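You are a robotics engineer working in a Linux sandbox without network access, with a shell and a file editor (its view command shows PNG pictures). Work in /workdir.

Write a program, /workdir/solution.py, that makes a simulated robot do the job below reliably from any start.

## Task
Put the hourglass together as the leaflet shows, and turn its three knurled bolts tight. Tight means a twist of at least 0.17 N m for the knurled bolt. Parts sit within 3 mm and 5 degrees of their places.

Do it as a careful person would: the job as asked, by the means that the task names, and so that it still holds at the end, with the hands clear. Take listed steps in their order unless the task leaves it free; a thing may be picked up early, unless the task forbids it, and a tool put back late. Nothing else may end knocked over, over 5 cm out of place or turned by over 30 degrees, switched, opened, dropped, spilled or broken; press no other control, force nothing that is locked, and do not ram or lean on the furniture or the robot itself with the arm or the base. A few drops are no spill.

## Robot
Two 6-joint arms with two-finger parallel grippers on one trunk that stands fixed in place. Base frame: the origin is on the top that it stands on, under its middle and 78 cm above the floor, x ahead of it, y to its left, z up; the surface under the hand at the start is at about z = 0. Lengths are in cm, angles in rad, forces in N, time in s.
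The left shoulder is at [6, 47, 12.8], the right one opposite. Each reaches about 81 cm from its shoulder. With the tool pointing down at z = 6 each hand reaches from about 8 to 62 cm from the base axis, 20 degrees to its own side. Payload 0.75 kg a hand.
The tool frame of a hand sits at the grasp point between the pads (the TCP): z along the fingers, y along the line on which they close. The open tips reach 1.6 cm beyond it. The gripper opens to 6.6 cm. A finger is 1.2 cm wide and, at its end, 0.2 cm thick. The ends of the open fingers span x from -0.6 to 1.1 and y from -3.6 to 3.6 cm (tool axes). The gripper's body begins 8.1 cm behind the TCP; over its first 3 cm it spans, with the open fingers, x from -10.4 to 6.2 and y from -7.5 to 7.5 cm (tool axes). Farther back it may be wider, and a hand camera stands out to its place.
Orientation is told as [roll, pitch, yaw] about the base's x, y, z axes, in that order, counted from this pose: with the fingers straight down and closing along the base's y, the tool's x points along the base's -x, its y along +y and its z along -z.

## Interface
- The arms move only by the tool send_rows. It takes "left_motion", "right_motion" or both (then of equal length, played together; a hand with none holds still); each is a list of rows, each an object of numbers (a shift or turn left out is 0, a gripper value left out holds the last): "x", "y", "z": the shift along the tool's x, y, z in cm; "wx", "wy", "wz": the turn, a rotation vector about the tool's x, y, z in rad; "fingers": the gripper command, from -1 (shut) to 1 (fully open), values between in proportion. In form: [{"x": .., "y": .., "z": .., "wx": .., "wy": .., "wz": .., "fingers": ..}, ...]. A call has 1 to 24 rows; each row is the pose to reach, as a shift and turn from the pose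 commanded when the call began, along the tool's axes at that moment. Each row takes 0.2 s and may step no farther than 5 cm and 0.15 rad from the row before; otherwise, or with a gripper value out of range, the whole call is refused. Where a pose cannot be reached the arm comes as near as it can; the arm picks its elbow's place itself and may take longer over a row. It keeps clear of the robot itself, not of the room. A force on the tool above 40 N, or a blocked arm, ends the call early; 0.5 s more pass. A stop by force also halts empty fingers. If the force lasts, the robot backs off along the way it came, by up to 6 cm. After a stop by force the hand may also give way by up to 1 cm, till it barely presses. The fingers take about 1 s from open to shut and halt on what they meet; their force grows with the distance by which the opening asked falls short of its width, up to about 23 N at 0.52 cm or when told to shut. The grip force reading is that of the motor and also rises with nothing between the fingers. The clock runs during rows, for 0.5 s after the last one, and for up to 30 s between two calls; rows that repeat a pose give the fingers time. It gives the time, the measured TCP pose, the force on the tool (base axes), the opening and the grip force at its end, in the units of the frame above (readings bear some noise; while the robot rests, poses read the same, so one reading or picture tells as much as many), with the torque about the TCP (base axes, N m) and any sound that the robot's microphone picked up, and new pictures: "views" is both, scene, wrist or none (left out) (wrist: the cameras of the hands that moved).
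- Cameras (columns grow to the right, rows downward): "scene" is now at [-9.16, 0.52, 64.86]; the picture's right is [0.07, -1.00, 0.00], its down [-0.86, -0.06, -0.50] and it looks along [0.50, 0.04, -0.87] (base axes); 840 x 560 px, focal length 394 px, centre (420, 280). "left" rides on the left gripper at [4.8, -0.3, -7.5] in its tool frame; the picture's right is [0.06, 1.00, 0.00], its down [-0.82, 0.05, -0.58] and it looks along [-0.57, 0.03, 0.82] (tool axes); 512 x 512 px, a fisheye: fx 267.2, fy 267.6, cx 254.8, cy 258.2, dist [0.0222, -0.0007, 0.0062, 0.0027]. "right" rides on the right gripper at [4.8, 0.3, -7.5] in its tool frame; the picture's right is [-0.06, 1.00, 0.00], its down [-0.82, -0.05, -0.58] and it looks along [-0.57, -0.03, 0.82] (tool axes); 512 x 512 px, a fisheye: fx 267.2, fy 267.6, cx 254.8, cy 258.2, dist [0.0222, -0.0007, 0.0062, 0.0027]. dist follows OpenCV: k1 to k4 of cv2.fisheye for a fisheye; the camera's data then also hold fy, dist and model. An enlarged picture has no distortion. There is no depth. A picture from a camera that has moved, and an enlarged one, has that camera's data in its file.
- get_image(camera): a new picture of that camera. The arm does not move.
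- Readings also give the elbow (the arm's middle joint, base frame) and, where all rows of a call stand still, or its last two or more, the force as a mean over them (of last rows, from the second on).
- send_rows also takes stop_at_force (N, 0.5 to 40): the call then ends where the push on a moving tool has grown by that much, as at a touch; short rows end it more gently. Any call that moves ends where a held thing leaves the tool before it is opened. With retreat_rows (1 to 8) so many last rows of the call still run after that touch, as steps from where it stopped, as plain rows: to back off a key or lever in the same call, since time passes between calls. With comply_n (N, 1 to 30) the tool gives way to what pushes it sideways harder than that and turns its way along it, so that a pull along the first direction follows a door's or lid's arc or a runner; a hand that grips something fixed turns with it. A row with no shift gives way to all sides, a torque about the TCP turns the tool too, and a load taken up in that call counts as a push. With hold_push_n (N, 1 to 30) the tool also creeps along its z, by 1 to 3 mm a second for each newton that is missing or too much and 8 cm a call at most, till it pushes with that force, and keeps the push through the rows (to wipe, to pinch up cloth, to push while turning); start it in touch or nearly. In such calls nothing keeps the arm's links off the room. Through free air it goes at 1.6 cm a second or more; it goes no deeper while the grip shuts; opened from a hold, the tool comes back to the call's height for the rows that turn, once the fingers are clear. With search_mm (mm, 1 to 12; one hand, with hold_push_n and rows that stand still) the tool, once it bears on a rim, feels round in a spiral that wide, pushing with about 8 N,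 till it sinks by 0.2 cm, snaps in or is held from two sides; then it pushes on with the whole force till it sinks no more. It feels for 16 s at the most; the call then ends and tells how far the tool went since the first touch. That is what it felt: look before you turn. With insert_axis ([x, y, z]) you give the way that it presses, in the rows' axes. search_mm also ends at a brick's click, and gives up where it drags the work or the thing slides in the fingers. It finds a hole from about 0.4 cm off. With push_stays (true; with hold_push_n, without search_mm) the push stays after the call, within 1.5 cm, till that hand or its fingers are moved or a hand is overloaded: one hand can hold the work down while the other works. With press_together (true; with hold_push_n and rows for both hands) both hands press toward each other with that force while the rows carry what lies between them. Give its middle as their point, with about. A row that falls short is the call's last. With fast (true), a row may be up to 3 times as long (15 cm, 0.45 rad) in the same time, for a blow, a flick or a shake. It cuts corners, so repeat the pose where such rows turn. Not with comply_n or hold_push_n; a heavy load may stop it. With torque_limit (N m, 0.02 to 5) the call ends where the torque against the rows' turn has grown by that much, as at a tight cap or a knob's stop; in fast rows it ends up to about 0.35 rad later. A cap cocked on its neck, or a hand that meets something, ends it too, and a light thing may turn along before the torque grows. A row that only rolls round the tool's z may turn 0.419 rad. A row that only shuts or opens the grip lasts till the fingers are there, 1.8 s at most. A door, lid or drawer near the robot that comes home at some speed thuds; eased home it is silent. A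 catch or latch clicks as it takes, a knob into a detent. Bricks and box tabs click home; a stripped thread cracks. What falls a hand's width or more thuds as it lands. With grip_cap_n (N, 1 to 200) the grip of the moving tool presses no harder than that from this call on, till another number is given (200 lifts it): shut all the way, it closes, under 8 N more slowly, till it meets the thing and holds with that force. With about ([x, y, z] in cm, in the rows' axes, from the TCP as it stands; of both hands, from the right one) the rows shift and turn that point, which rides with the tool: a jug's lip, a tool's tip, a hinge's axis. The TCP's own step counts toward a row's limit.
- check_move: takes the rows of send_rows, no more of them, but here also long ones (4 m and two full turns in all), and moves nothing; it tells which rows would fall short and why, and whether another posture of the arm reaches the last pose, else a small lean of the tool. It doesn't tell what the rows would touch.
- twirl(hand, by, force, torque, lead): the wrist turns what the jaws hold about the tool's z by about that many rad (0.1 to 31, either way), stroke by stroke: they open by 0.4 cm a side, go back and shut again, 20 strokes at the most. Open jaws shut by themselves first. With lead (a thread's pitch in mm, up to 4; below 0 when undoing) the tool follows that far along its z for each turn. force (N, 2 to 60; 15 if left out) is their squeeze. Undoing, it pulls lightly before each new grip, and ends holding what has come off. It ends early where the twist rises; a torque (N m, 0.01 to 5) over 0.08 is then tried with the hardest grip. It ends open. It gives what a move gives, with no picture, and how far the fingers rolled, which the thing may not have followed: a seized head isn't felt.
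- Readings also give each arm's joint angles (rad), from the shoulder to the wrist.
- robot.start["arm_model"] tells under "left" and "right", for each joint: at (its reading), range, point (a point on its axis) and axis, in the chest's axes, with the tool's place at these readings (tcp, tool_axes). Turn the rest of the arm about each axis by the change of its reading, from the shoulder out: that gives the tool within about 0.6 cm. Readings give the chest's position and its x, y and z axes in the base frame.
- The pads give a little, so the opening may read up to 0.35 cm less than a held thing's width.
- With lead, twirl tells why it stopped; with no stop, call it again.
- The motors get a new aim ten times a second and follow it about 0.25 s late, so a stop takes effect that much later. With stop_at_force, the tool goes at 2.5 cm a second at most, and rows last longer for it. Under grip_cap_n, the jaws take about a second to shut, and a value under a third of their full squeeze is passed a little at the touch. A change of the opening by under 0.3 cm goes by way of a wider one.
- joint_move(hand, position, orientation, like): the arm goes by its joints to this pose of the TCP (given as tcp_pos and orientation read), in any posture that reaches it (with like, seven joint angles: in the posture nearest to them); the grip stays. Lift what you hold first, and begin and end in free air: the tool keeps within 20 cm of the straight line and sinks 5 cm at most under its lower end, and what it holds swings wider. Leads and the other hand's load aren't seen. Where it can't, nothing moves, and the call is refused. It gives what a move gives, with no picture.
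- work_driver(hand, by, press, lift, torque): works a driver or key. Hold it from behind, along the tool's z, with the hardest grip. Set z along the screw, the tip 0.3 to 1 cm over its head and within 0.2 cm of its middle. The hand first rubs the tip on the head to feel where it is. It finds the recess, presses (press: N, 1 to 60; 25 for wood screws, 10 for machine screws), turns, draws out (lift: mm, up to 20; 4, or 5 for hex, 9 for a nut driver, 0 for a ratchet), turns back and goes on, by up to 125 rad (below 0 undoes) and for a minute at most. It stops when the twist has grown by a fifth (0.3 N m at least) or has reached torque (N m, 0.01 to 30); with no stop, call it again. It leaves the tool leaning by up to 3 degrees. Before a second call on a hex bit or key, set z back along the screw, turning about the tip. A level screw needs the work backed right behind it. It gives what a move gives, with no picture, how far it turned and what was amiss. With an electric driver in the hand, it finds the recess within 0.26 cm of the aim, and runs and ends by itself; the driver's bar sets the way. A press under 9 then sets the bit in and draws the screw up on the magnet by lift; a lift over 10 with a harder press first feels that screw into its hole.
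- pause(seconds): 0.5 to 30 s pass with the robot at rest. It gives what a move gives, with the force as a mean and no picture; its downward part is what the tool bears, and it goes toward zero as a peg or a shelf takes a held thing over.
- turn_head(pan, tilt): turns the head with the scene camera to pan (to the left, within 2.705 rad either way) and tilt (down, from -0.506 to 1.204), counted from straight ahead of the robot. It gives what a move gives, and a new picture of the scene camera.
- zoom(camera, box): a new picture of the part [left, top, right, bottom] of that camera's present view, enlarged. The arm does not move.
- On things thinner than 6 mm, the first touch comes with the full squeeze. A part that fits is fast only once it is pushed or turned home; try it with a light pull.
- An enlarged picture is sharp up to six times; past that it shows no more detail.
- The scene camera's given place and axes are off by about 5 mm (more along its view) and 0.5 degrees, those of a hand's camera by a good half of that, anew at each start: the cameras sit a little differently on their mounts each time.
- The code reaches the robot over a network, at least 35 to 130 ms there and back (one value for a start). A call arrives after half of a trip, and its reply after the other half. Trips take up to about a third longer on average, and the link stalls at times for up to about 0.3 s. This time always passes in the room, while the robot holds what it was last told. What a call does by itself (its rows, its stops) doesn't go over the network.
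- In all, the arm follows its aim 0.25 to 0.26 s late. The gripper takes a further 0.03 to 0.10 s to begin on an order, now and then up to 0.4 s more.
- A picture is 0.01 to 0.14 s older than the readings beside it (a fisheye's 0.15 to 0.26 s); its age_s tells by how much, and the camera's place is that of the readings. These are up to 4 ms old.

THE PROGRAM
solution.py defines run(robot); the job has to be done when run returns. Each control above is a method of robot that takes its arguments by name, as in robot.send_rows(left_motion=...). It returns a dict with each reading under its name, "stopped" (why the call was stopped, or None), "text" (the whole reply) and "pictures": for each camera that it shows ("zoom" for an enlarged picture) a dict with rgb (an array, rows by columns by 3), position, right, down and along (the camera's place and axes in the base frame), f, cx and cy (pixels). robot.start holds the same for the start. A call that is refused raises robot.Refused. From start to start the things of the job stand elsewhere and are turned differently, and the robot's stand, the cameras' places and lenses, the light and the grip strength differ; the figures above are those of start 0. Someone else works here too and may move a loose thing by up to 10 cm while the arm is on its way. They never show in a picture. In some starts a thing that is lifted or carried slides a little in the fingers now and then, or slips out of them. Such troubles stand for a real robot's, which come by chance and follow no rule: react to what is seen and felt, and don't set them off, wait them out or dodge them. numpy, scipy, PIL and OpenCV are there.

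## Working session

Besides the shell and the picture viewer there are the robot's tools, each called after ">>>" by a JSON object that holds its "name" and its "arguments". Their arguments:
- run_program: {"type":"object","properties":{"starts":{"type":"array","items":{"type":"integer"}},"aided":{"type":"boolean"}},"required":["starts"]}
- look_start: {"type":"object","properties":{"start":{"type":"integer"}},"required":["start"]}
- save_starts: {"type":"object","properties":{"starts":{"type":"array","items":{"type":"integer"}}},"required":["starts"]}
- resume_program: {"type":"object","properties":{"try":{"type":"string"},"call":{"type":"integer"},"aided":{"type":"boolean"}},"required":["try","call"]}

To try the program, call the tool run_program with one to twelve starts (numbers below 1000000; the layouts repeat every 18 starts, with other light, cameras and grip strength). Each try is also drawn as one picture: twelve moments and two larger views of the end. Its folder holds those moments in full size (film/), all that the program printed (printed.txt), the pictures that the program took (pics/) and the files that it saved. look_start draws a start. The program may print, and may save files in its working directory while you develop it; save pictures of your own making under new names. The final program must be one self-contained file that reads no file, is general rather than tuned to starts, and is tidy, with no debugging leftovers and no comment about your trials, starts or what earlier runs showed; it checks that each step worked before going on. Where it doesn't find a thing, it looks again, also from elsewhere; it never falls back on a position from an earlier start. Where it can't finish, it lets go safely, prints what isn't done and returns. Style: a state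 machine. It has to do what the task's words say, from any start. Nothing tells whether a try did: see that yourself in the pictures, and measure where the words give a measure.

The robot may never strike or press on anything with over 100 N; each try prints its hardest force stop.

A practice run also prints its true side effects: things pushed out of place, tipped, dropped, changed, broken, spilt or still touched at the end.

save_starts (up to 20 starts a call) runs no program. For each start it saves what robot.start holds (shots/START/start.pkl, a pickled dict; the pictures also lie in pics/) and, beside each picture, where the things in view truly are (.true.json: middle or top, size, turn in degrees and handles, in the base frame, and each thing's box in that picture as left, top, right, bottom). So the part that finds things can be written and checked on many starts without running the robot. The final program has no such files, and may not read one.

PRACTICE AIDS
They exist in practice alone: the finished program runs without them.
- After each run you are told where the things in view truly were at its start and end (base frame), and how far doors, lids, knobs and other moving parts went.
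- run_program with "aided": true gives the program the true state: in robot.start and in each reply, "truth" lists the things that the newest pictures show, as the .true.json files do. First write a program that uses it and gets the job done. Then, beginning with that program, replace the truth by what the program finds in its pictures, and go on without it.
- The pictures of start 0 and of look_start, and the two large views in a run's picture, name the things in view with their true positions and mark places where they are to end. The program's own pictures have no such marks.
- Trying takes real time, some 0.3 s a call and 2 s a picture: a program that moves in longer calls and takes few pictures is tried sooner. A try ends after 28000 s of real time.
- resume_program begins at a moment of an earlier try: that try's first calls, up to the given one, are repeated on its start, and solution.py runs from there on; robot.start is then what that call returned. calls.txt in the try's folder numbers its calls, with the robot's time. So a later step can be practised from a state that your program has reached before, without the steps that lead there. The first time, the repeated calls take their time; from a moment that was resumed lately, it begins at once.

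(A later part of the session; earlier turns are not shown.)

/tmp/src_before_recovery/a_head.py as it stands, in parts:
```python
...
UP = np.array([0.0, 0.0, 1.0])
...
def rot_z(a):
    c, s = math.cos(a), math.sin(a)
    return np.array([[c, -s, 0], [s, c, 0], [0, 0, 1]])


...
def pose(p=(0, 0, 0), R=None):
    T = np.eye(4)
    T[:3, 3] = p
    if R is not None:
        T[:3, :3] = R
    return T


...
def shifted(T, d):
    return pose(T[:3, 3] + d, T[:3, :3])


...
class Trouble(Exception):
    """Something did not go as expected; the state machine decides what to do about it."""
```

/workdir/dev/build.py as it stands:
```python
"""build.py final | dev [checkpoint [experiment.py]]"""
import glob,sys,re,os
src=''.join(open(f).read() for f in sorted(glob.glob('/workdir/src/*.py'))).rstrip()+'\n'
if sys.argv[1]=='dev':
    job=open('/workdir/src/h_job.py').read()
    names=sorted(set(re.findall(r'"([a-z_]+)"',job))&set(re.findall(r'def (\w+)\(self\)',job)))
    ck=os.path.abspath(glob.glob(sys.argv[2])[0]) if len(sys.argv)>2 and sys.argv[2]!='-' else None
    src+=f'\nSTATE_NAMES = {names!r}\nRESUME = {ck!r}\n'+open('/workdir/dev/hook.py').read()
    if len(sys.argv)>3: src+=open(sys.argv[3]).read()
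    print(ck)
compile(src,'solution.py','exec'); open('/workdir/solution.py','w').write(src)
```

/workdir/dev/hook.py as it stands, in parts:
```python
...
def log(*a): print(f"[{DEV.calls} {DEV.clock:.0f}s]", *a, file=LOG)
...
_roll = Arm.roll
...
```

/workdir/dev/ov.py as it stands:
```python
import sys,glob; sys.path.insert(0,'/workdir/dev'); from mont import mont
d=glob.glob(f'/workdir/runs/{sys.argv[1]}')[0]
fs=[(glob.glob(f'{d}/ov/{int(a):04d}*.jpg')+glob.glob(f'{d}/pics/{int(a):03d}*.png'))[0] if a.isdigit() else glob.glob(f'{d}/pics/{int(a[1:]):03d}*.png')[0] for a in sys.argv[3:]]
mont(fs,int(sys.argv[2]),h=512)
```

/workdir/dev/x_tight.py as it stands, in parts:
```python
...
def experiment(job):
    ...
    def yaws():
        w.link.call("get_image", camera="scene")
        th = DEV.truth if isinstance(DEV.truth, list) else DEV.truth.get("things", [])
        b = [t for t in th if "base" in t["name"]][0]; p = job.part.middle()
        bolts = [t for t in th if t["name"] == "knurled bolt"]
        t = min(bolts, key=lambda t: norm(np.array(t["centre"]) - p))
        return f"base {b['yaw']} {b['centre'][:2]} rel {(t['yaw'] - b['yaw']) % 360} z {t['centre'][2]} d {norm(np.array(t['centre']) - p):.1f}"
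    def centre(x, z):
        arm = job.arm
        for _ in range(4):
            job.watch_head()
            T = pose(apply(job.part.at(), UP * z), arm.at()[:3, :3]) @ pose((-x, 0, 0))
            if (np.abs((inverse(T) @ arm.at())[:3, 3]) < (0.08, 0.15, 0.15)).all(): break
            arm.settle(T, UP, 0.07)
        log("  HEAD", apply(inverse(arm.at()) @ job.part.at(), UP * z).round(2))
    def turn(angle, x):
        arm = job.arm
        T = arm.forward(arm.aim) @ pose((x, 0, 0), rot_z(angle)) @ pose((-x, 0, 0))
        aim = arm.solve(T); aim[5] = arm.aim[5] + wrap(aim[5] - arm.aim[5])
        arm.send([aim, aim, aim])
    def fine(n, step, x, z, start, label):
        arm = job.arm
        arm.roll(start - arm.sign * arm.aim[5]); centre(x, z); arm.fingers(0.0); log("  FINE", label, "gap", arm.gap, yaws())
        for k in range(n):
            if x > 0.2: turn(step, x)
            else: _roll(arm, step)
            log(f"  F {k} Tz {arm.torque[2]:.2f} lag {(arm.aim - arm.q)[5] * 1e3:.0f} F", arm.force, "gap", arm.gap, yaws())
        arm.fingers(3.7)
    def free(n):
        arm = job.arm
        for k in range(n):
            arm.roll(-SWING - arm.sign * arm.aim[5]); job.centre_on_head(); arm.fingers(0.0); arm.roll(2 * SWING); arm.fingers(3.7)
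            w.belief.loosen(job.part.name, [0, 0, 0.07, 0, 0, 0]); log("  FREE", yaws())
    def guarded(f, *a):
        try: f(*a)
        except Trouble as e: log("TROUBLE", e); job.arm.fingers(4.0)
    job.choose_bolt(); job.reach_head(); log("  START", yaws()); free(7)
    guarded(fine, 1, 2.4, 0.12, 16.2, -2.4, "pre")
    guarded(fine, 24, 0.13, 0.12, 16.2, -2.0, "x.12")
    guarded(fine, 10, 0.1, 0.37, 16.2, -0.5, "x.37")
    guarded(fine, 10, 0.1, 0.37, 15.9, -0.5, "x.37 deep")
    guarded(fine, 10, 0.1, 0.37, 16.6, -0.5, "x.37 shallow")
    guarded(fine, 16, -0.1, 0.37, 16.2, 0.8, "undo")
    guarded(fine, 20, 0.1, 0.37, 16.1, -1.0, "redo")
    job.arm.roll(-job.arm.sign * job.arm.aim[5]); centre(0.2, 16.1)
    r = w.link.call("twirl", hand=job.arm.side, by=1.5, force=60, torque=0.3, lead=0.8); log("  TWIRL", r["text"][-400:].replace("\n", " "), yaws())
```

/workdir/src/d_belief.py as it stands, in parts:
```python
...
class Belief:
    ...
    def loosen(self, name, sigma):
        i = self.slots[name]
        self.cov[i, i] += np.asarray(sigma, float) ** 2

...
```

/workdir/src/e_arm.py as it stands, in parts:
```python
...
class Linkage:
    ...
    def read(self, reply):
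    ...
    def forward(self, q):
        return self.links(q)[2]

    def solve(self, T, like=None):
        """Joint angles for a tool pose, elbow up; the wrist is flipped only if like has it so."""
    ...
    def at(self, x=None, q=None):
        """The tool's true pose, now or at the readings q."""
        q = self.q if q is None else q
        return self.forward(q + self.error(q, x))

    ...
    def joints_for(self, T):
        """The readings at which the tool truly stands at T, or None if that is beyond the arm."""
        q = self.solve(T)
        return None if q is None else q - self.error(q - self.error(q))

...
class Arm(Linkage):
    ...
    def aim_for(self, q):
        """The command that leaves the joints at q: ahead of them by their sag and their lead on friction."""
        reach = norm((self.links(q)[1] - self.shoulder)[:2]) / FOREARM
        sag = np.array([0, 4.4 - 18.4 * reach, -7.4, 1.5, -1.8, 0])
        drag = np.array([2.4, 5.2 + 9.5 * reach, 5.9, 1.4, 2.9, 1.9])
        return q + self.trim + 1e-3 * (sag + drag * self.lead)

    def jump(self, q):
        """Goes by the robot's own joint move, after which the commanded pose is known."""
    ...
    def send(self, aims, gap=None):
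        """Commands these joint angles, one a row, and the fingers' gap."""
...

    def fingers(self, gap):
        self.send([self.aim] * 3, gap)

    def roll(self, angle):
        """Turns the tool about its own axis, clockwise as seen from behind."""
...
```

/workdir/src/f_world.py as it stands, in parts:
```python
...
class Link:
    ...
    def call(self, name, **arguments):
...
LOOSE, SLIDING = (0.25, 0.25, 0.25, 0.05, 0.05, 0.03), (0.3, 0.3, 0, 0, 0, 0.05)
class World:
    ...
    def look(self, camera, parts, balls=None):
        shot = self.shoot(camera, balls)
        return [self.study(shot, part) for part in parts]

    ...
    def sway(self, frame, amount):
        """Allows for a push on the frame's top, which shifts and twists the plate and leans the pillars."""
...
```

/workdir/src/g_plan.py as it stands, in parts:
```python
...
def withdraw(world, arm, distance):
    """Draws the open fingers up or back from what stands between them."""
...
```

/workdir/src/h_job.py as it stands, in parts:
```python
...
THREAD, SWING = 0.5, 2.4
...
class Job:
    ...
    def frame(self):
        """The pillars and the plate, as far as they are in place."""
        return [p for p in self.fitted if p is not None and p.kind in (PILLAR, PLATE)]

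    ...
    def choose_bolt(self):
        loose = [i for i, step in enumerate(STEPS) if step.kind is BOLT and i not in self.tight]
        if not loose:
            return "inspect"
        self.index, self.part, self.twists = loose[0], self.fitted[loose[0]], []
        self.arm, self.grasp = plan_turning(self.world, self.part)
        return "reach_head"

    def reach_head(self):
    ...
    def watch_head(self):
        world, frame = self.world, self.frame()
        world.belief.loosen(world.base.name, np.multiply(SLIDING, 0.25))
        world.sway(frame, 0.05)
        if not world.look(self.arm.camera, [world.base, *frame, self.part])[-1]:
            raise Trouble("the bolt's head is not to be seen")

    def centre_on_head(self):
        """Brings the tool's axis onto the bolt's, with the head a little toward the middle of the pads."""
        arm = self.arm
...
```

```bash
cd /workdir; grep -E " F [0-9]|FINE|FREE|START|TWIRL|TROUBLE|  HEAD \[|Traceback" runs/018_start0/log.txt | cut -c1-150
```

```text
[627 926s]   inch r want [ 0.06 -0.14 -0.3 ] got [ 0.1  -0.04 -0.17] daim [ 0. 10.  0. -7.  4. -2.] dq [-1.  0.  5. -2. -5. -1.] F 1.5
[628 926s]   START base -88.0 [28.3, -5.4] rel 50.0 z 9.6 d 0.2
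[637 939s]   FREE base -87.0 [28.3, -5.4] rel 128.0 z 9.6 d 0.3
[645 952s]   FREE base -87.0 [28.4, -5.5] rel 213.0 z 9.5 d 0.4
[651 963s]   FREE base -87.0 [28.4, -5.5] rel 299.0 z 9.5 d 0.3
[654 968s]   inch r want [ 0.13 -0.12  0.27] got [ 0.15 -0.13  0.29] daim [  0. -35.   0.  -8.   0.   0.] dq [-1. -4. -3. -8.  3. -0.] F 0.0
[659 976s]   FREE base -87.0 [28.4, -5.6] rel 24.0 z 9.4 d 0.4
[662 982s]   inch r want [-0.04 -0.03 -0.3 ] got [-0.06 -0.04  0.01] daim [ 0. 35.  0.  0.  3.  0.] dq [ -0.  -1.   2.   2.   1. -10.] F 0.4
[664 984s]   inch r want [0.06 0.09 0.22] got [0.09 0.14 0.26] daim [  0. -34.   0.   0.  -6.   0.] dq [ -1.   0. -10.   2.   1.  -1.] F 0.5
[669 991s]   FREE base -86.0 [28.5, -5.6] rel 109.0 z 9.3 d 0.3
[675 1002s]   FREE base -87.0 [28.6, -5.7] rel 197.0 z 9.3 d 0.4
[678 1008s]   inch r want [ 0.09 -0.25 -0.41] got [ 0.01 -0.16 -0.38] daim [ 0. 37.  0. -8.  9.  0.] dq [-0.  6.  3. -4.  5. -0.] F 0.1
[679 1009s]   inch r want [ 0.08 -0.09 -0.03] got [ 0.01 -0.06 -0.12] daim [ 0.  0.  0. -4.  1.  0.] dq [-0.  3. -1. -2.  4. -0.] F 0.4
[684 1016s]   FREE base -87.0 [28.6, -5.9] rel 283.0 z 9.2 d 0.5
[687 1022s]   inch r want [ 0.04 -0.12  0.25] got [ 0.03 -0.06  0.2 ] daim [  0. -34.   0.  -3.   2.   0.] dq [ 1. -4. -0. -6.  1.  1.] F 2.0
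[688 1022s]   HEAD [ 0.13  0.06 -0.05]
[690 1024s]   FINE pre gap 2.38 base -87.0 [28.6, -5.9] rel 284.0 z 9.2 d 0.3
[692 1027s]   F 0 Tz 0.03 lag 11 F [1.4 3.3 0.5] gap 2.38 base -89.0 [28.6, -6.0] rel 148.0 z 9.3 d 0.5
[697 1034s]   inch r want [ 0.04 -0.07 -0.15] got [-0.01 -0.06 -0.17] daim [ 0.  3.  0. -2.  2.  5.] dq [-0.  1.  4.  0. -1. -2.] F 1.6
[703 1040s]   HEAD [ 0.09  0.07 -0.08]
[705 1042s]   FINE x.12 gap 2.43 base -88.0 [28.7, -6.0] rel 148.0 z 9.2 d 0.4
[707 1043s]   F 0 Tz 0.01 lag 6 F [-0.2 -1.4  0. ] gap 2.43 base -88.0 [28.7, -6.0] rel 141.0 z 9.2 d 0.3
[709 1044s]   F 1 Tz 0.01 lag 7 F [ 0.  -2.1  0.3] gap 2.43 base -88.0 [28.7, -6.0] rel 133.0 z 9.2 d 0.3
[711 1046s]   F 2 Tz 0.03 lag 6 F [-1.  -1.4 -0.5] gap 2.43 base -88.0 [28.7, -6.0] rel 125.0 z 9.2 d 0.3
[713 1047s]   F 3 Tz 0.02 lag 7 F [1.2 2.3 5.1] gap 2.39 base -88.0 [28.7, -6.0] rel 118.0 z 9.2 d 0.3
[715 1048s]   F 4 Tz 0.00 lag 8 F [1.1 1.9 1.8] gap 2.39 base -88.0 [28.7, -6.0] rel 111.0 z 9.2 d 0.3
[717 1050s]   F 5 Tz 0.02 lag 10 F [ 0.5 -0.9  0.6] gap 2.39 base -88.0 [28.7, -6.0] rel 103.0 z 9.2 d 0.3
[719 1051s]   F 6 Tz -0.02 lag 9 F [1.6 2.2 2.5] gap 2.39 base -88.0 [28.7, -6.0] rel 96.0 z 9.2 d 0.4
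[721 1052s]   F 7 Tz 0.00 lag 6 F [-0.7 -3.9 -1.2] gap 2.39 base -88.0 [28.7, -6.0] rel 88.0 z 9.2 d 0.4
[723 1053s]   F 8 Tz 0.04 lag 9 F [-0.8 -1.5 -0.5] gap 2.39 base -89.0 [28.7, -6.1] rel 82.0 z 9.2 d 0.4
[725 1055s]   F 9 Tz 0.04 lag 13 F [2.3 2.3 5.1] gap 2.39 base -89.0 [28.7, -6.1] rel 75.0 z 9.2 d 0.4
[727 1056s]   F 10 Tz 0.03 lag 9 F [-0.3 -0.4 -1.2] gap 2.39 base -89.0 [28.7, -6.1] rel 67.0 z 9.2 d 0.4
[729 1057s]   F 11 Tz 0.00 lag 14 F [2.9 1.5 1.6] gap 2.39 base -89.0 [28.7, -6.1] rel 60.0 z 9.2 d 0.4
[731 1059s]   F 12 Tz 0.03 lag 6 F [ 0.9 -0.5  3.8] gap 2.39 base -89.0 [28.7, -6.1] rel 52.0 z 9.2 d 0.4
[733 1060s]   F 13 Tz 0.06 lag 9 F [ 1.4 -0.1  3.2] gap 2.39 base -89.0 [28.7, -6.1] rel 45.0 z 9.2 d 0.4
[735 1061s]   F 14 Tz 0.03 lag 13 F [-0.2 -3.7 -1.5] gap 2.39 base -89.0 [28.6, -6.1] rel 37.0 z 9.2 d 0.4
[737 1062s]   F 15 Tz 0.04 lag 15 F [-0.2 -1.5  0.8] gap 2.39 base -89.0 [28.6, -6.1] rel 30.0 z 9.2 d 0.4
[739 1064s]   F 16 Tz 0.03 lag 10 F [-1.8 -3.5  0.6] gap 2.41 base -89.0 [28.6, -6.1] rel 22.0 z 9.2 d 0.4
[741 1065s]   F 17 Tz 0.03 lag 13 F [-1.6 -2.9  0.4] gap 2.41 base -89.0 [28.6, -6.1] rel 15.0 z 9.2 d 0.4
[743 1066s]   F 18 Tz 0.02 lag 13 F [-1.4 -4.3 -1. ] gap 2.41 base -89.0 [28.6, -6.1] rel 7.0 z 9.2 d 0.4
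[745 1068s]   F 19 Tz 0.02 lag 11 F [-1.8 -4.6 -0.7] gap 2.41 base -89.0 [28.6, -6.1] rel 0.0 z 9.2 d 0.4
[747 1069s]   F 20 Tz 0.04 lag 10 F [-0.7 -0.3  1.4] gap 2.41 base -89.0 [28.6, -6.1] rel 352.0 z 9.2 d 0.4
[749 1070s]   F 21 Tz 0.02 lag 5 F [2.1 1.  5.1] gap 2.41 base -89.0 [28.7, -6.1] rel 344.0 z 9.2 d 0.4
[751 1072s]   F 22 Tz 0.03 lag 13 F [-0.2 -1.6  1.3] gap 2.41 base -89.0 [28.7, -6.1] rel 337.0 z 9.2 d 0.4
[753 1073s]   F 23 Tz 0.03 lag 14 F [ 0.2 -2.   1.4] gap 2.41 base -89.0 [28.7, -6.1] rel 330.0 z 9.2 d 0.4
[758 1080s]   inch r want [0.03 0.17 0.04] got [0.04 0.15 0.27] daim [ 0.  0. -0.  4. -6.  0.] dq [ 0. -5. -1.  2. -6.  0.] F 1.1
[759 1081s]   inch r want [-0.01  0.02 -0.22] got [-0.01  0.02 -0.43] daim [ 0. 34.  0.  1.  0.  0.] dq [ -0.  -2.  17.   2. -17.  -1.] F 0.4
[761 1083s]   HEAD [ 0.36 -0.06  0.1 ]
[763 1085s]   FINE x.37 gap 2.4 base -89.0 [28.7, -6.1] rel 330.0 z 9.2 d 0.3
[765 1086s]   F 0 Tz 0.00 lag 9 F [-0.8  0.3 -1.5] gap 2.4 base -89.0 [28.7, -6.2] rel 324.0 z 9.2 d 0.4
[767 1088s]   F 1 Tz 0.04 lag 13 F [ 0.5  0.8 -0.6] gap 2.4 base -89.0 [28.7, -6.2] rel 319.0 z 9.2 d 0.4
[769 1089s]   F 2 Tz 0.05 lag 8 F [-1.1 -0.8 -2.6] gap 2.4 base -89.0 [28.7, -6.2] rel 313.0 z 9.2 d 0.4
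[771 1090s]   F 3 Tz -0.02 lag 7 F [-2.4 -2.3 -1.6] gap 2.4 base -90.0 [28.7, -6.2] rel 308.0 z 9.2 d 0.4
[773 1091s]   F 4 Tz 0.03 lag 9 F [ 1.1  3.1 -0.1] gap 2.4 base -89.0 [28.7, -6.2] rel 301.0 z 9.2 d 0.4
[775 1093s]   F 5 Tz 0.02 lag 13 F [-0.2  0.1 -1.3] gap 2.4 base -89.0 [28.7, -6.2] rel 295.0 z 9.2 d 0.4
[777 1094s]   F 6 Tz 0.02 lag 12 F [-0.4 -0.1 -0.6] gap 2.4 base -89.0 [28.7, -6.2] rel 290.0 z 9.2 d 0.4
[779 1095s]   F 7 Tz 0.03 lag 12 F [ 1.2  2.8 -0.1] gap 2.4 base -89.0 [28.7, -6.2] rel 284.0 z 9.2 d 0.4
[781 1097s]   F 8 Tz 0.02 lag 14 F [ 0.2  0.8 -0.9] gap 2.4 base -89.0 [28.7, -6.2] rel 278.0 z 9.2 d 0.3
[783 1098s]   F 9 Tz 0.09 lag 11 F [-0.8 -1.2 -2.6] gap 2.4 base -90.0 [28.7, -6.2] rel 273.0 z 9.2 d 0.4
[786 1101s] TROUBLE the bolt's head is not to be seen
[789 1104s] TROUBLE the bolt's head is not to be seen
[793 1110s]   inch r want [ 0.02 -0.31 -0.65] got [ 0.03 -0.14 -0.51] daim [ 0. 42. -0. -9. 13.  0.] dq [ 0.  8.  3. -5.  3.  0.] F 0.5
[799 1117s]   HEAD [ 0.31 -0.03  0.11]
[801 1119s]   FINE undo gap 2.37 base -90.0 [28.7, -6.2] rel 273.0 z 9.1 d 0.3
[803 1121s]   F 0 Tz -0.05 lag -8 F [3.9 6.6 0.7] gap 2.37 base -90.0 [28.7, -6.2] rel 278.0 z 9.1 d 0.3
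[805 1122s]   F 1 Tz -0.05 lag -0 F [ 3.3  6.4 -0.2] gap 2.37 base -90.0 [28.7, -6.2] rel 285.0 z 9.1 d 0.3
[807 1123s]   F 2 Tz -0.05 lag -0 F [-3.2 -3.  -3.8] gap 2.37 base -90.0 [28.7, -6.3] rel 290.0 z 9.2 d 0.4
[809 1125s]   F 3 Tz -0.05 lag -7 F [-0.7  0.1 -1.3] gap 2.37 base -90.0 [28.7, -6.3] rel 295.0 z 9.2 d 0.4
[811 1126s]   F 4 Tz 0.00 lag -6 F [-2.5 -1.8 -4.5] gap 2.37 base -90.0 [28.7, -6.3] rel 301.0 z 9.2 d 0.4
[813 1127s]   F 5 Tz -0.03 lag -4 F [-1.5 -1.2 -2.4] gap 2.37 base -90.0 [28.7, -6.3] rel 307.0 z 9.2 d 0.4
[815 1128s]   F 6 Tz -0.03 lag 1 F [0.3 1.1 0.2] gap 2.37 base -90.0 [28.7, -6.3] rel 313.0 z 9.2 d 0.4
[817 1130s]   F 7 Tz 0.01 lag -6 F [-0.1  1.2  0.7] gap 2.37 base -90.0 [28.7, -6.3] rel 318.0 z 9.2 d 0.4
[819 1131s]   F 8 Tz -0.08 lag 2 F [-1.9  0.  -1.5] gap 2.37 base -91.0 [28.7, -6.3] rel 326.0 z 9.2 d 0.4
[821 1132s]   F 9 Tz -0.04 lag -4 F [ 1.2  2.1 -0.9] gap 2.37 base -90.0 [28.7, -6.3] rel 330.0 z 9.2 d 0.4
[823 1134s]   F 10 Tz -0.01 lag -4 F [-1.6 -0.7 -3. ] gap 2.37 base -90.0 [28.7, -6.3] rel 336.0 z 9.2 d 0.4
[825 1135s]   F 11 Tz -0.02 lag -4 F [-1.1 -1.5 -2. ] gap 2.37 base -90.0 [28.7, -6.3] rel 341.0 z 9.3 d 0.4
[827 1136s]   F 12 Tz -0.06 lag -5 F [-0.7  0.9  0.1] gap 2.37 base -90.0 [28.7, -6.2] rel 347.0 z 9.3 d 0.4
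[829 1138s]   F 13 Tz -0.08 lag 1 F [-1.6 -0.5 -2.1] gap 2.37 base -90.0 [28.7, -6.2] rel 353.0 z 9.3 d 0.4
[831 1139s]   F 14 Tz -0.04 lag 1 F [0.7 1.9 0.7] gap 2.37 base -90.0 [28.7, -6.2] rel 359.0 z 9.3 d 0.4
[833 1140s]   F 15 Tz -0.06 lag 1 F [1.3 1.9 0.5] gap 2.37 base -89.0 [28.7, -6.2] rel 3.0 z 9.2 d 0.3
[837 1145s]   inch r want [-0.05 -0.06 -0.59] got [-0.06 -0.06 -0.51] daim [ 0. 41.  0. -0.  9.  0.] dq [-0.  7.  6.  1. -1. -8.] F 0.0
[838 1145s]   HEAD [0.34 0.04 0.08]
[840 1147s]   FINE redo gap 2.4 base -89.0 [28.7, -6.2] rel 3.0 z 9.2 d 0.3
[842 1148s]   F 0 Tz 0.08 lag 6 F [-0.2 -0.4  0.1] gap 2.4 base -89.0 [28.7, -6.2] rel 358.0 z 9.2 d 0.3
[844 1150s]   F 1 Tz 0.02 lag 8 F [-1.1 -2.6 -0.1] gap 2.4 base -89.0 [28.7, -6.2] rel 352.0 z 9.2 d 0.3
[846 1151s]   F 2 Tz 0.01 lag 8 F [0.3 1.1 8.4] gap 2.4 base -89.0 [28.7, -6.2] rel 347.0 z 9.2 d 0.3
[848 1152s]   F 3 Tz 0.08 lag 8 F [-1.1 -2.8 -0.1] gap 2.4 base -89.0 [28.7, -6.2] rel 341.0 z 9.2 d 0.3
[850 1154s]   F 4 Tz 0.05 lag 8 F [1.9 2.6 6.4] gap 2.39 base -89.0 [28.7, -6.2] rel 335.0 z 9.2 d 0.3
[852 1155s]   F 5 Tz 0.05 lag 6 F [-0.7 -2.5  0.8] gap 2.39 base -89.0 [28.7, -6.2] rel 329.0 z 9.2 d 0.3
[854 1156s]   F 6 Tz 0.01 lag 8 F [1.8 2.3 7.7] gap 2.39 base -89.0 [28.7, -6.2] rel 324.0 z 9.2 d 0.3
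[856 1157s]   F 7 Tz 0.02 lag 5 F [0.6 1.9 6.7] gap 2.39 base -89.0 [28.7, -6.2] rel 318.0 z 9.2 d 0.3
[858 1159s]   F 8 Tz 0.03 lag 9 F [-0.7 -1.8 -0.1] gap 2.39 base -89.0 [28.7, -6.2] rel 312.0 z 9.2 d 0.3
[860 1160s]   F 9 Tz 0.03 lag 7 F [-1.1 -3.2  2.6] gap 2.39 base -89.0 [28.7, -6.2] rel 306.0 z 9.1 d 0.3
[862 1161s]   F 10 Tz 0.04 lag 8 F [-2.2 -2.3 -0.3] gap 2.39 base -89.0 [28.7, -6.2] rel 301.0 z 9.1 d 0.3
[864 1163s]   F 11 Tz 0.05 lag 10 F [-0.9 -1.9  2.9] gap 2.39 base -89.0 [28.7, -6.2] rel 295.0 z 9.1 d 0.3
[866 1164s]   F 12 Tz 0.02 lag 14 F [-1.3 -1.2  3.1] gap 2.39 base -90.0 [28.7, -6.2] rel 290.0 z 9.1 d 0.3
[868 1165s]   F 13 Tz 0.00 lag 8 F [-0.2 -0.6  5.1] gap 2.39 base -89.0 [28.7, -6.2] rel 283.0 z 9.1 d 0.3
[870 1166s]   F 14 Tz 0.04 lag 9 F [-0.6 -1.2  3.1] gap 2.39 base -89.0 [28.7, -6.2] rel 278.0 z 9.1 d 0.3
[872 1168s]   F 15 Tz 0.05 lag 10 F [-1.3 -2.4  2.6] gap 2.39 base -89.0 [28.7, -6.2] rel 272.0 z 9.1 d 0.3
[874 1169s]   F 16 Tz -0.01 lag 6 F [0.6 1.3 8.3] gap 2.37 base -89.0 [28.7, -6.2] rel 266.0 z 9.1 d 0.3
[876 1170s]   F 17 Tz 0.04 lag 16 F [-0.8 -0.8  3.5] gap 2.37 base -89.0 [28.7, -6.2] rel 261.0 z 9.1 d 0.3
[878 1172s]   F 18 Tz 0.03 lag 11 F [-0.3 -0.1  7.1] gap 2.37 base -89.0 [28.7, -6.2] rel 255.0 z 9.1 d 0.3
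[880 1173s]   F 19 Tz 0.09 lag 14 F [-2.6 -2.6  2.5] gap 2.37 base -89.0 [28.7, -6.2] rel 249.0 z 9.1 d 0.3
[884 1178s]   inch r want [-0.22  0.15  0.08] got [-0.09  0.19 -0.01] daim [  0. -31.   0.   9.   0.   0.] dq [ 1. -0.  0.  7. -5. -5.] F 0.5
[886 1181s]   inch r want [0.02 0.13 0.06] got [0.02 0.2  0.04] daim [ 0.  0.  0.  2. -6.  0.] dq [-1. -1.  0.  6. -9.  0.] F 0.9
[888 1182s]   HEAD [ 0.22 -0.02  0.04]
[890 1190s]   TWIRL 5.1, 0.5] right_mean force: [2.56, 3.83, 0.69] right_ft_torque: [-0.07, -0.01, -0.01] right_finger_gap: 3.77 right_grasp_force: 0.
```

```bash
cd /workdir; awk -F'[][ ]' '$2>=783 && $2<=793' runs/018_start0/log.txt | cut -c1-190; tail -c 900 runs/018_start0/log.txt; python3 dev/ov.py 018_start0 2 786 789
```

```text
[783 1098s]   F 9 Tz 0.09 lag 11 F [-0.8 -1.2 -2.6] gap 2.4 base -90.0 [28.7, -6.2] rel 273.0 z 9.2 d 0.4
[784 1099s]   fingers r 3.70 -> 3.69 f 0.2 shift [ 0.06 -0.02  0.08]
[785 1101s]   roll -0.99 lag [  6. -40.  -6.  -2.  -1.   1.] T [-0.05  0.05 -0.04] F [2.3 3.8 0.8] gap 3.69 
[786 1101s]   see r base 1: True n 65 sup 0.83 sur 0.8 dbt 1.8 off [ 0.01 -0.12  0.  ] [-0.002  0.    -0.   ] 
[786 1101s]   see r pillar 1: True n 90 sup 0.79 sur 1.2 dbt 0.6 off [-0.01 -0.09 -0.01] [ 0.002 -0.001 -0.015] 
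[786 1101s]   see r pillar 3: hidden
[786 1101s]   see r pillar 2: True n 102 sup 0.84 sur 0.5 dbt 0.7 off [-0.01 -0.02 -0.  ] [ 0.001 -0.001  0.001] 
[786 1101s]   see r top plate 1: True n 64 sup 0.75 sur 0.8 dbt 1.2 off [-0.01  0.02 -0.  ] [-0.    -0.    -0.002] 
[786 1101s]   see r knurled bolt 1: False n 45 sup 0.40 sur 0.8 dbt 1.0 off [0.02 0.   0.02] [0.    0.002 0.   ] (wide 0.61)
[786 1101s] TROUBLE the bolt's head is not to be seen
[787 1103s]   fingers r 4.00 -> 4.02 f 0.1 shift [0.02 0.02 0.04]
[788 1104s]   roll 0.00 lag [  4. -39.  -5.   2.   1.   4.] T [ 0.01  0.02 -0.02] F [ 0.7  1.  -0.6] gap 4.02 
[789 1104s]   see r base 1: True n 59 sup 0.80 sur 0.1 dbt 1.2 off [-0.   -0.01  0.  ] [-0.  0.  0.] 
[789 1104s]   see r pillar 1: True n 84 sup 0.90 sur 0.5 dbt 0.6 off [ 0.01 -0.03  0.01] [ 0.002 -0.001 -0.004] 
[789 1104s]   see r pillar 3: hidden
[789 1104s]   see r pillar 2: True n 102 sup 0.84 sur 0.6 dbt 0.7 off [ 0.01 -0.02 -0.01] [ 0.    -0.001  0.004] 
[789 1104s]   see r top plate 1: True n 65 sup 0.74 sur 1.0 dbt 1.1 off [ 0.    0.03 -0.01] [-0.    -0.     0.003] 
[789 1104s]   see r knurled bolt 1: False n 50 sup 0.40 sur 0.8 dbt 1.0 off [0.01 0.01 0.02] [-0.     0.002  0.   ] (wide 0.62)
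[789 1104s] TROUBLE the bolt's head is not to be seen
[790 1106s]   fingers r 4.00 -> 4.02 f 0.0 shift [-0.01 -0.    0.05]
[791 1108s]   roll 1.30 lag [  4. -37.  -2.   1.  -3.   7.] T [ 0.01 -0.01  0.  ] F [-0.8 -0.7 -2. ] gap 4.02 
[792 1108s]   see r base 1: True n 59 sup 0.98 sur 0.2 dbt 1.9 off [ 0.01 -0.03  0.01] [-0. -0. -0.] 
[792 1108s]   see r pillar 1: hidden
[792 1108s]   see r pillar 3: hidden
[792 1108s]   see r pillar 2: hidden
[792 1108s]   see r top plate 1: True n 85 sup 0.96 sur 1.5 dbt 2.3 off [ 0.02 -0.08 -0.03] [ 0.     0.001 -0.004] 
[792 1108s]   see r knurled bolt 1: True n 50 sup 0.72 sur 1.6 dbt 0.9 off [-0.01  0.01 -0.03] [-0.004 -0.002 -0.003] (wide 0.72)
[793 1110s]   inch r want [ 0.02 -0.31 -0.65] got [ 0.03 -0.14 -0.51] daim [ 0. 42. -0. -9. 13.  0.] dq [ 0.  8.  3. -5.  3.  0.] F 0.5
001 -0.003] 
[888 1182s]   see r pillar 3: hidden
[888 1182s]   see r pillar 2: True n 63 sup 0.73 sur 0.6 dbt 0.7 off [ 0.02 -0.02 -0.01] [ 0.    -0.     0.004] 
[888 1182s]   see r top plate 1: True n 77 sup 0.81 sur 0.6 dbt 1.3 off [-0.    0.02 -0.01] [-0.    -0.     0.003] 
[888 1182s]   see r knurled bolt 1: True n 50 sup 0.56 sur 0.1 dbt 0.8 off [-0. -0. -0.] [ 0. -0.  0.] (wide 0.64)
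[888 1182s]   HEAD [ 0.22 -0.02  0.04]
[890 1190s]   TWIRL 5.1, 0.5] right_mean force: [2.56, 3.83, 0.69] right_ft_torque: [-0.07, -0.01, -0.01] right_finger_gap: 3.77 right_grasp_force: 0.0 right_joint angles: [0.995, 0.499, 0.0, 1.038, -0.052, 1.625, 1.499] right_elbow: [16.97, -30.62, 36.39] chest position: [0.01, -0.01, 12.8] chest axes: [[1.0, 0.0, 0.0], [0.0, 1.0, 0.0], [0.0, 0.0, 1.0]] head pan, tilt: [0.002, 1.049] fingers rolled: 1.501 strokes: 2 base -90.0 [28.7, -6.3] rel 166.0 z 9.1 d 0.4
```

View /tmp/a.png

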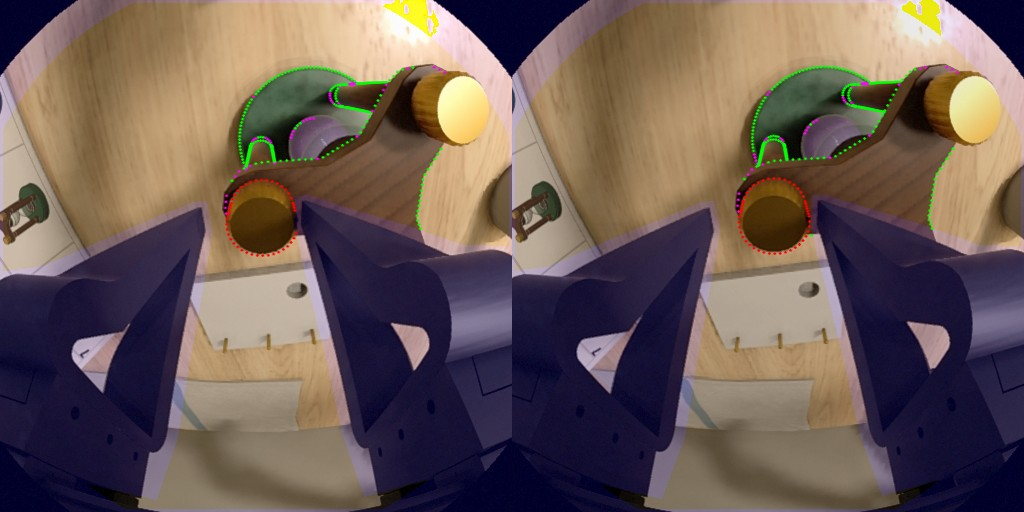

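```bash
cd /workdir; python3 - <<'E'
s=open('src/h_job.py').read()
s=s.replace('''        if not world.look(self.arm.camera, [world.base, *frame, self.part])[-1]:
''','''        if not any(world.look(self.arm.camera, [world.base, *frame, self.part])[-2:]):
''')
open('src/h_job.py','w').write(s)
s=open('dev/x_tight.py').read()
s=s[:s.index("    job.choose_bolt(); job.reach_head()")]+'''    job.choose_bolt(); job.reach_head(); log("  START", yaws()); free(6)
    arm = job.arm
    for k in range(5):
        arm.roll(-SWING - arm.sign * arm.aim[5]); job.centre_on_head(); arm.fingers(0.0)
        for j in range(8):
            arm.roll(0.6)
            if arm.torque[2] > 0.125: break
        log("  FREE", j, arm.torque[2], yaws())
        if arm.torque[2] > 0.125: break
        arm.fingers(3.7)
    arm.roll(-1.6); arm.fingers(3.7); log("  FREE undone", yaws())
    guarded(fine, 22, 0.13, 0.12, 16.2, -1.4, "x.12")
    guarded(fine, 12, 0.1, 0.37, 16.2, -0.6, "x.37")
    guarded(fine, 10, 0.1, 0.37, 15.9, -0.5, "x.37 deep")
    guarded(fine, 10, 0.1, 0.37, 16.6, -0.5, "x.37 shallow")
    job.arm.roll(-job.arm.sign * job.arm.aim[5]); centre(0.2, 16.1)
    r = w.link.call("twirl", hand=job.arm.side, by=1.5, force=60, torque=0.3, lead=0.8); log("  TWIRL", r["text"][-200:].replace("\\\\n", " "), r["stopped"], yaws())
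    job.arm.adrift = True; job.arm.jump(job.arm.q)
    guarded(fine, 14, -0.1, 0.37, 16.2, 0.8, "undo")
'''
open('dev/x_tight.py','w').write(s)
E
python3 dev/build.py dev 'runs/015_start0/ck/0612_choose_bolt.pkl' dev/x_tight.py
```

```text
/workdir/runs/015_start0/ck/0612_choose_bolt.pkl
```

>>> {"name": "resume_program", "arguments": {"try": "015_start0", "call": 612, "aided": true}}

```text
start 0: the program ran to its end; ended at 1117 s after 163 calls; force stops 0; side effects: none; picture: runs/019_start0/film.png
truly, at the start (base frame, cm): hourglass base middle [28.3, -5.4, 1.3], turned -87.0 degrees; dark cork ring middle [8.9, 7.6, 0.9], turned -57.0 degrees; dark cork ring middle [38.9, 26.8, 0.9], turned -47.0 degrees; sand glass middle [16.8, 27.3, 5.6], turned -3.0 degrees; walnut pillar middle [28.7, 18.1, 8.2], turned -86.0 degrees; walnut pillar middle [34.6, 18.5, 8.2], turned -86.0 degrees; walnut pillar middle [40.6, 18.9, 8.2], turned -86.0 degrees; three-armed top plate middle [45.0, -10.7, 0.6], turned -49.0 degrees; knurled bolt middle [21.6, -27.3, 8.5], turned -74.0 degrees; knurled bolt middle [27.3, -25.7, 8.5], turned -74.0 degrees; knurled bolt middle [33.1, -24.1, 8.5], turned -74.0 degrees; bolt block middle [27.2, -25.7, 2.0], turned -74.0 degrees; peg board middle [34.9, 14.5, 2.0], turned -86.0 degrees; rolled green yoga mat middle [52.5, -38.8, 6.1], its own corners [[83.0, -35.7, 5.6], [22.0, -35.7, 5.5], [22.0, -50.2, 6.1], [83.0, -50.2, 6.2]], 11% lying open; leaflet middle [67.4, -4.1, 13.3], turned -82.0 degrees
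truly, at the end (base frame, cm): hourglass base middle [28.5, -6.5, 1.3], turned -70.0 degrees; dark cork ring middle [28.5, -6.6, 2.6], turned -22.0 degrees; dark cork ring middle [28.5, -6.6, 13.3], turned 63.0 degrees; sand glass middle [28.5, -6.6, 8.0], turned 16.0 degrees; walnut pillar middle [32.8, -5.0, 8.4], turned -20.0 degrees; walnut pillar middle [25.0, -3.6, 8.4], turned -80.0 degrees; walnut pillar middle [27.7, -11.1, 8.4], turned -155.0 degrees; three-armed top plate middle [27.6, -5.8, 14.8], turned 49.0 degrees; knurled bolt middle [27.7, -11.0, 9.6], turned -69.0 degrees; knurled bolt middle [25.0, -3.5, 9.6], turned -48.0 degrees; knurled bolt middle [32.8, -5.0, 9.1], turned 30.0 degrees; peg board middle [34.9, 14.5, 2.0], turned -86.0 degrees; bolt block middle [27.2, -25.7, 2.0], turned -74.0 degrees; leaflet middle [67.4, -4.1, 13.3], turned -82.0 degrees; hand towel middle [54.1, 47.0, 0.3], its own corners [[29.7, 61.5, 0.4], [29.5, 33.8, 0.4], [77.7, 33.1, 0.4], [77.9, 60.7, 0.3]], 100% lying open; rolled green yoga mat middle [52.5, -38.8, 6.1], its own corners [[83.0, -35.7, 5.6], [22.0, -35.7, 5.5], [22.0, -50.2, 6.1], [83.0, -50.2, 6.2]], 11% lying open
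calls 775 clock 1117.3 cpu 21
```

```bash
cd /workdir; grep -E " F [0-9]+ Tz|FINE|FREE|START|TWIRL|TROUBLE|  HEAD \[|Traceback" runs/019_start0/log.txt | sed -E 's/ z [0-9.]+ d [0-9.]+//' | cut -c1-330
```

```text
[628 925s]   START base -88.0 [28.3, -5.4] rel 50.0
[639 941s]   FREE base -88.0 [28.3, -5.4] rel 136.0
[645 952s]   FREE base -88.0 [28.3, -5.5] rel 221.0
[651 962s]   FREE base -88.0 [28.3, -5.5] rel 307.0
[660 976s]   FREE base -88.0 [28.3, -5.6] rel 33.0
[668 990s]   FREE base -88.0 [28.4, -5.6] rel 117.0
[677 1004s]   FREE base -88.0 [28.4, -5.7] rel 202.0
[692 1024s]   FREE 7 0.03 base -88.0 [28.5, -5.8] rel 290.0
[710 1049s]   FREE 7 0.14 base -93.0 [28.3, -5.9] rel 28.0
[713 1052s]   FREE undone base -71.0 [28.5, -6.5] rel 96.0
[715 1054s] TROUBLE the bolt's head is not to be seen
[718 1058s] TROUBLE the bolt's head is not to be seen
[721 1061s] TROUBLE the bolt's head is not to be seen
[724 1065s] TROUBLE the bolt's head is not to be seen
[734 1079s]   HEAD [0.21 0.05 0.07]
[736 1087s]   TWIRL 
[744 1095s]   HEAD [0.38 0.04 0.12]
[746 1097s]   FINE undo gap 2.43 base -70.0 [28.5, -6.5] rel 22.0
[748 1099s]   F 0 Tz -0.21 lag -18 F [-1.  -3.8  0.6] gap 2.41 base -70.0 [28.5, -6.5] rel 25.0
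[750 1100s]   F 1 Tz -0.12 lag -15 F [-2.2 -4.4  0.1] gap 2.41 base -70.0 [28.5, -6.5] rel 31.0
[752 1101s]   F 2 Tz -0.10 lag -9 F [-2.  -2.1  0.8] gap 2.41 base -70.0 [28.5, -6.5] rel 37.0
[754 1102s]   F 3 Tz -0.08 lag -9 F [-2.7 -4.1  0. ] gap 2.4 base -70.0 [28.5, -6.5] rel 42.0
[756 1104s]   F 4 Tz 0.03 lag -5 F [-0.4 -2.7  3.3] gap 2.4 base -70.0 [28.5, -6.5] rel 48.0
[758 1105s]   F 5 Tz -0.06 lag -6 F [-0.8 -0.5  4.3] gap 2.4 base -70.0 [28.5, -6.5] rel 54.0
[760 1106s]   F 6 Tz -0.03 lag -3 F [-0.2  0.3  7. ] gap 2.4 base -70.0 [28.5, -6.5] rel 60.0
[762 1108s]   F 7 Tz -0.06 lag -5 F [-0.8 -3.4  0.7] gap 2.4 base -70.0 [28.5, -6.5] rel 66.0
[764 1109s]   F 8 Tz -0.04 lag -7 F [-0.3 -0.7  4.7] gap 2.4 base -70.0 [28.5, -6.5] rel 71.0
[766 1110s]   F 9 Tz -0.05 lag -5 F [-1.5 -0.9  1.9] gap 2.4 base -70.0 [28.5, -6.5] rel 77.0
[768 1112s]   F 10 Tz -0.04 lag -5 F [ 0.2  2.2 10.3] gap 2.4 base -70.0 [28.5, -6.5] rel 83.0
[770 1113s]   F 11 Tz -0.01 lag -6 F [-0.6 -1.6  2.1] gap 2.4 base -70.0 [28.5, -6.5] rel 89.0
[772 1114s]   F 12 Tz -0.06 lag -7 F [-0.5 -1.1  2.3] gap 2.4 base -70.0 [28.5, -6.5] rel 95.0
[774 1115s]   F 13 Tz -0.06 lag -8 F [ 1.3  1.9 10.3] gap 2.4 base -70.0 [28.5, -6.5] rel 100.0
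```

```bash
cd /workdir; grep -A14 TWIRL runs/019_start0/log.txt | head -20 | cut -c1-250; awk -F'[][ ]' '$2>=698 && $2<=715' runs/019_start0/log.txt | grep -v " see " | cut -c1-170; grep -E "^73[4-6] " runs/019_start0/calls.txt
```

```text
[736 1087s]   TWIRL 
right_elbow: [16.95, -29.45, 35.56]
chest position: [0.01, -0.01, 12.8]
chest axes: [[1.0, 0.0, 0.0], [0.0, 1.0, 0.0], [0.0, 0.0, 1.0]]
head pan, tilt: [0.002, 1.049]
fingers rolled: 1.501
strokes: 2 None base -71.0 [28.5, -6.5] rel 23.0 z 9.1 d 0.4
[738 1089s]   roll -0.70 lag [  0. -28.  -6.   1.   1.  -7.] T [ 0.04 -0.03 -0.01] F [ 0.2  0.1 -0.8] gap 3.8 
[739 1089s]   see r base 1: True n 40 sup 1.00 sur 0.5 dbt 2.0 off [ 0.03 -0.07  0.  ] [-0.001 -0.    -0.   ] (wide 1.00)
[739 1089s]   see r pillar 1: hidden
[739 1089s]   see r pillar 3: hidden
[739 1089s]   see r pillar 2: hidden
[739 1089s]   see r top plate 1: True n 84 sup 0.92 sur 1.2 dbt 2.6 off [ 0.04 -0.02 -0.04] [0.    0.001 0.01 ] 
[739 1089s]   see r knurled bolt 1: True n 50 sup 0.52 sur 0.6 dbt 1.0 off [ 0.   -0.01 -0.01] [0.001 0.    0.001] (wide 0.64)
[740 1091s]   inch r want [0.17 0.06 0.26] got [0.1  0.01 0.08] daim [  0. -20.   0.  -5.  -7.   0.] dq [ 1. -2.  0. -5. -4. -3.] F 0.2
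[698 1034s]   inch r want [-0.04 -0.11 -0.22] got [-0.16 -0.27 -0.43] daim [ 0. 34.  0. -1.  7. -4.] dq [ 1.  1. 13. -2.  3.  1.] F -1.5
[699 1036s]   inch r want [0.11 0.15 0.21] got [0.07 0.12 0.13] daim [  0. -34.   0.   0.  -9.   0.] dq [-0. -3. -0.  1. -7. -8.] F -0.1
[700 1036s]   HEAD in tool [ 0.19 -0.01 -0.05] z -0.55 base [28.76 -5.49] 1.8
[701 1038s]   fingers r 0.00 -> 2.38 f 23.3 shift [0.   0.02 0.07]
[702 1039s]   roll 0.60 lag [  3. -40. -13.  -4.   1.   7.] T [ 0.01 -0.04  0.04] F [-1.6  0.7 -1.3] gap 2.42 
[703 1040s]   roll 0.60 lag [  3. -41. -12.  -5.   2.   7.] T [ 0.   -0.07  0.02] F [-1.7 -0.7 -1.8] gap 2.42 
[704 1042s]   roll 0.60 lag [  3. -38. -15.  -1.   3.  11.] T [-0.03 -0.05  0.  ] F [-0.1  0.3 -2.1] gap 2.42 
[705 1043s]   roll 0.60 lag [  5. -39. -12.  -0.   1.  12.] T [ 0.07 -0.04  0.05] F [-2.  -0.9 -3.2] gap 2.42 
[706 1045s]   roll 0.60 lag [  5. -40. -10.  -0.  -1.   9.] T [-0.01 -0.02  0.02] F [-0.3 -1.  -1.3] gap 2.42 
[707 1046s]   roll 0.60 lag [  4. -40.  -9.   1.  -2.   7.] T [ 0.06 -0.13  0.05] F [-1.3 -1.9 -2.6] gap 2.42 
[708 1047s]   roll 0.60 lag [  3. -41.  -7.  -1.  -5.  11.] T [-0.03 -0.08  0.07] F [-2.1 -1.  -2.2] gap 2.42 
[709 1049s]   roll 0.60 lag [  2. -41.  -6.  -4. -10.  17.] T [-0.03 -0.03  0.14] F [-1.7 -2.4 -5.6] gap 2.41 
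[710 1049s]   FREE 7 0.14 base -93.0 [28.3, -5.9] rel 28.0 z 9.3 d 0.7
[711 1051s]   roll -1.60 lag [  1. -39.  -8.  -7.   7.  -2.] T [ 0.17 -0.1  -0.02] F [ 0.8  2.6 -4.5] gap 2.42 
[712 1052s]   fingers r 3.70 -> 3.7 f 0.1 shift [ 0.13 -0.13  0.03]
[713 1052s]   FREE undone base -71.0 [28.5, -6.5] rel 96.0 z 9.1 d 0.6
[714 1054s]   roll -2.20 lag [  4. -38.  -3.  -0.  -3.  -0.] T [-0.01  0.02 -0.01] F [ 0.3  2.2 -0.8] gap 3.7 
[715 1054s] TROUBLE the bolt's head is not to be seen
734 1078.8 s get_image
735 1086.9 s twirl
736 1087.0 s get_image
```

```bash
cd /workdir; python3 - <<'E'
s=open('src/e_arm.py').read()
s=s.replace('''    def fingers(self, gap):
''','''    def bear_down(self, depth):
        """Leans lightly on what the fingers hold, so that the joints' friction does not hold it up."""
        goal = self.joints_for(shifted(self.at(), -depth * UP))
        self.lead = np.sign(goal - self.q) * (0, 0.8, 0.5, 0, 0, 0) + self.lead * (0.5, 0, 0, 0.5, 0.5, 1)
        self.send([self.aim_for(goal)] * 2)

    def fingers(self, gap):
''')
s=s.rstrip('\n')+'''

    def wring(self, angle, point):
        """Turns the tool a little about a line through this point, along its own axis."""
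        aim = self.solve(self.forward(self.aim) @ pose(point, rot_z(angle)) @ pose(-point))
        self.send([aim] * 2)
'''
open('src/e_arm.py','w').write(s)
s=open('src/h_job.py').read()
s=s.replace('''        world, frame = self.world, self.frame()
        world.belief.loosen(world.base.name, np.multiply(SLIDING, 0.25))
        world.sway(frame, 0.05)
        if not any(world.look(self.arm.camera, [world.base, *frame, self.part])[-2:]):
            raise Trouble("the bolt's head is not to be seen")
''','''        world, frame = self.world, self.frame()
        world.sway(frame, 0.05)
        for slid in (0.25, 1.5, 4):
            world.belief.loosen(world.base.name, np.multiply(SLIDING, slid))
            if any(world.look(self.arm.camera, [world.base, *frame, self.part])[-2:]):
                return
        raise Trouble("the bolt's head is not to be seen")
''')
open('src/h_job.py','w').write(s)
s=open('dev/x_tight.py').read()
s=s[:s.index("    def turn(angle, x)")]+'''    def fine(n, step, x, z, start, label):
        arm = job.arm
        arm.roll(start - arm.sign * arm.aim[5]); centre(x, z); arm.fingers(0.0); arm.bear_down(0.1); log("  FINE", label, "gap", arm.gap, yaws())
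        for k in range(n):
            if x > 0.2: arm.wring(step, np.array([x, 0, 0]))
            else: _roll(arm, step)
            log(f"  F {k} Tz {arm.torque[2]:.2f} lag", ((arm.aim - arm.q)[[1, 5]] * 1e3).round(), "F", arm.force, "gap", arm.gap, yaws())
        arm.fingers(3.7)
    def guarded(f, *a):
        try: f(*a)
        except Trouble as e: log("TROUBLE", e); job.arm.fingers(4.0)
    def twirl():
        job.arm.roll(-job.arm.sign * job.arm.aim[5]); centre(0.2, 16.1)
        r = w.link.call("twirl", hand=job.arm.side, by=1.5, force=60, torque=0.22, lead=0.8); log("  TWIRL", " ".join(r["text"].split("head pan")[1].split()), r["stopped"], yaws())
        job.arm.jump(job.arm.q)
    plans = {7: ("a", "b", "t", "u", "b"), 8: ("b", "a", "d", "u"), 9: ("t", "b", "u")}
    for i in (7, 8, 9):
        job.choose_bolt(); job.reach_head(); log("  START", yaws()); arm = job.arm
        for k in range(11):
            arm.roll(-SWING - arm.sign * arm.aim[5]); job.centre_on_head(); arm.fingers(0.0); arm.bear_down(0.1); n = 1 if k < 7 else 12
            for j in range(n):
                arm.roll(2 * SWING / n)
                if n > 1 and arm.torque[2] > 0.095: break
            hit = n > 1 and arm.torque[2] > 0.095
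            log("  FREE", j, arm.torque[2], ((arm.aim - arm.q)[[1, 5]] * 1e3).round(), "F", arm.force, yaws()); arm.fingers(3.7); w.belief.loosen(job.part.name, [0, 0, 0.07, 0, 0, 0])
            if hit: break
        for p in plans[i]:
            if p == "a": guarded(fine, 10, 0.12, 0.12, 16.2, -0.6, "x.12")
            if p == "b": guarded(fine, 11, 0.12, 0.37, 16.2, -0.6, "x.37")
            if p == "d": guarded(fine, 8, 0.12, 0.37, 16.6, -0.6, "x.37 shallow")
            if p == "u": guarded(fine, 6, -0.1, 0.37, 16.2, 0.3, "undo")
            if p == "t": guarded(twirl)
        job.tight[i] = 0; arm.roll(-arm.sign * arm.aim[5]); withdraw(w, arm, 4)
'''
open('dev/x_tight.py','w').write(s)
E
python3 dev/build.py dev 'runs/015_start0/ck/0612_choose_bolt.pkl' dev/x_tight.py
```

```text
/workdir/runs/015_start0/ck/0612_choose_bolt.pkl
```

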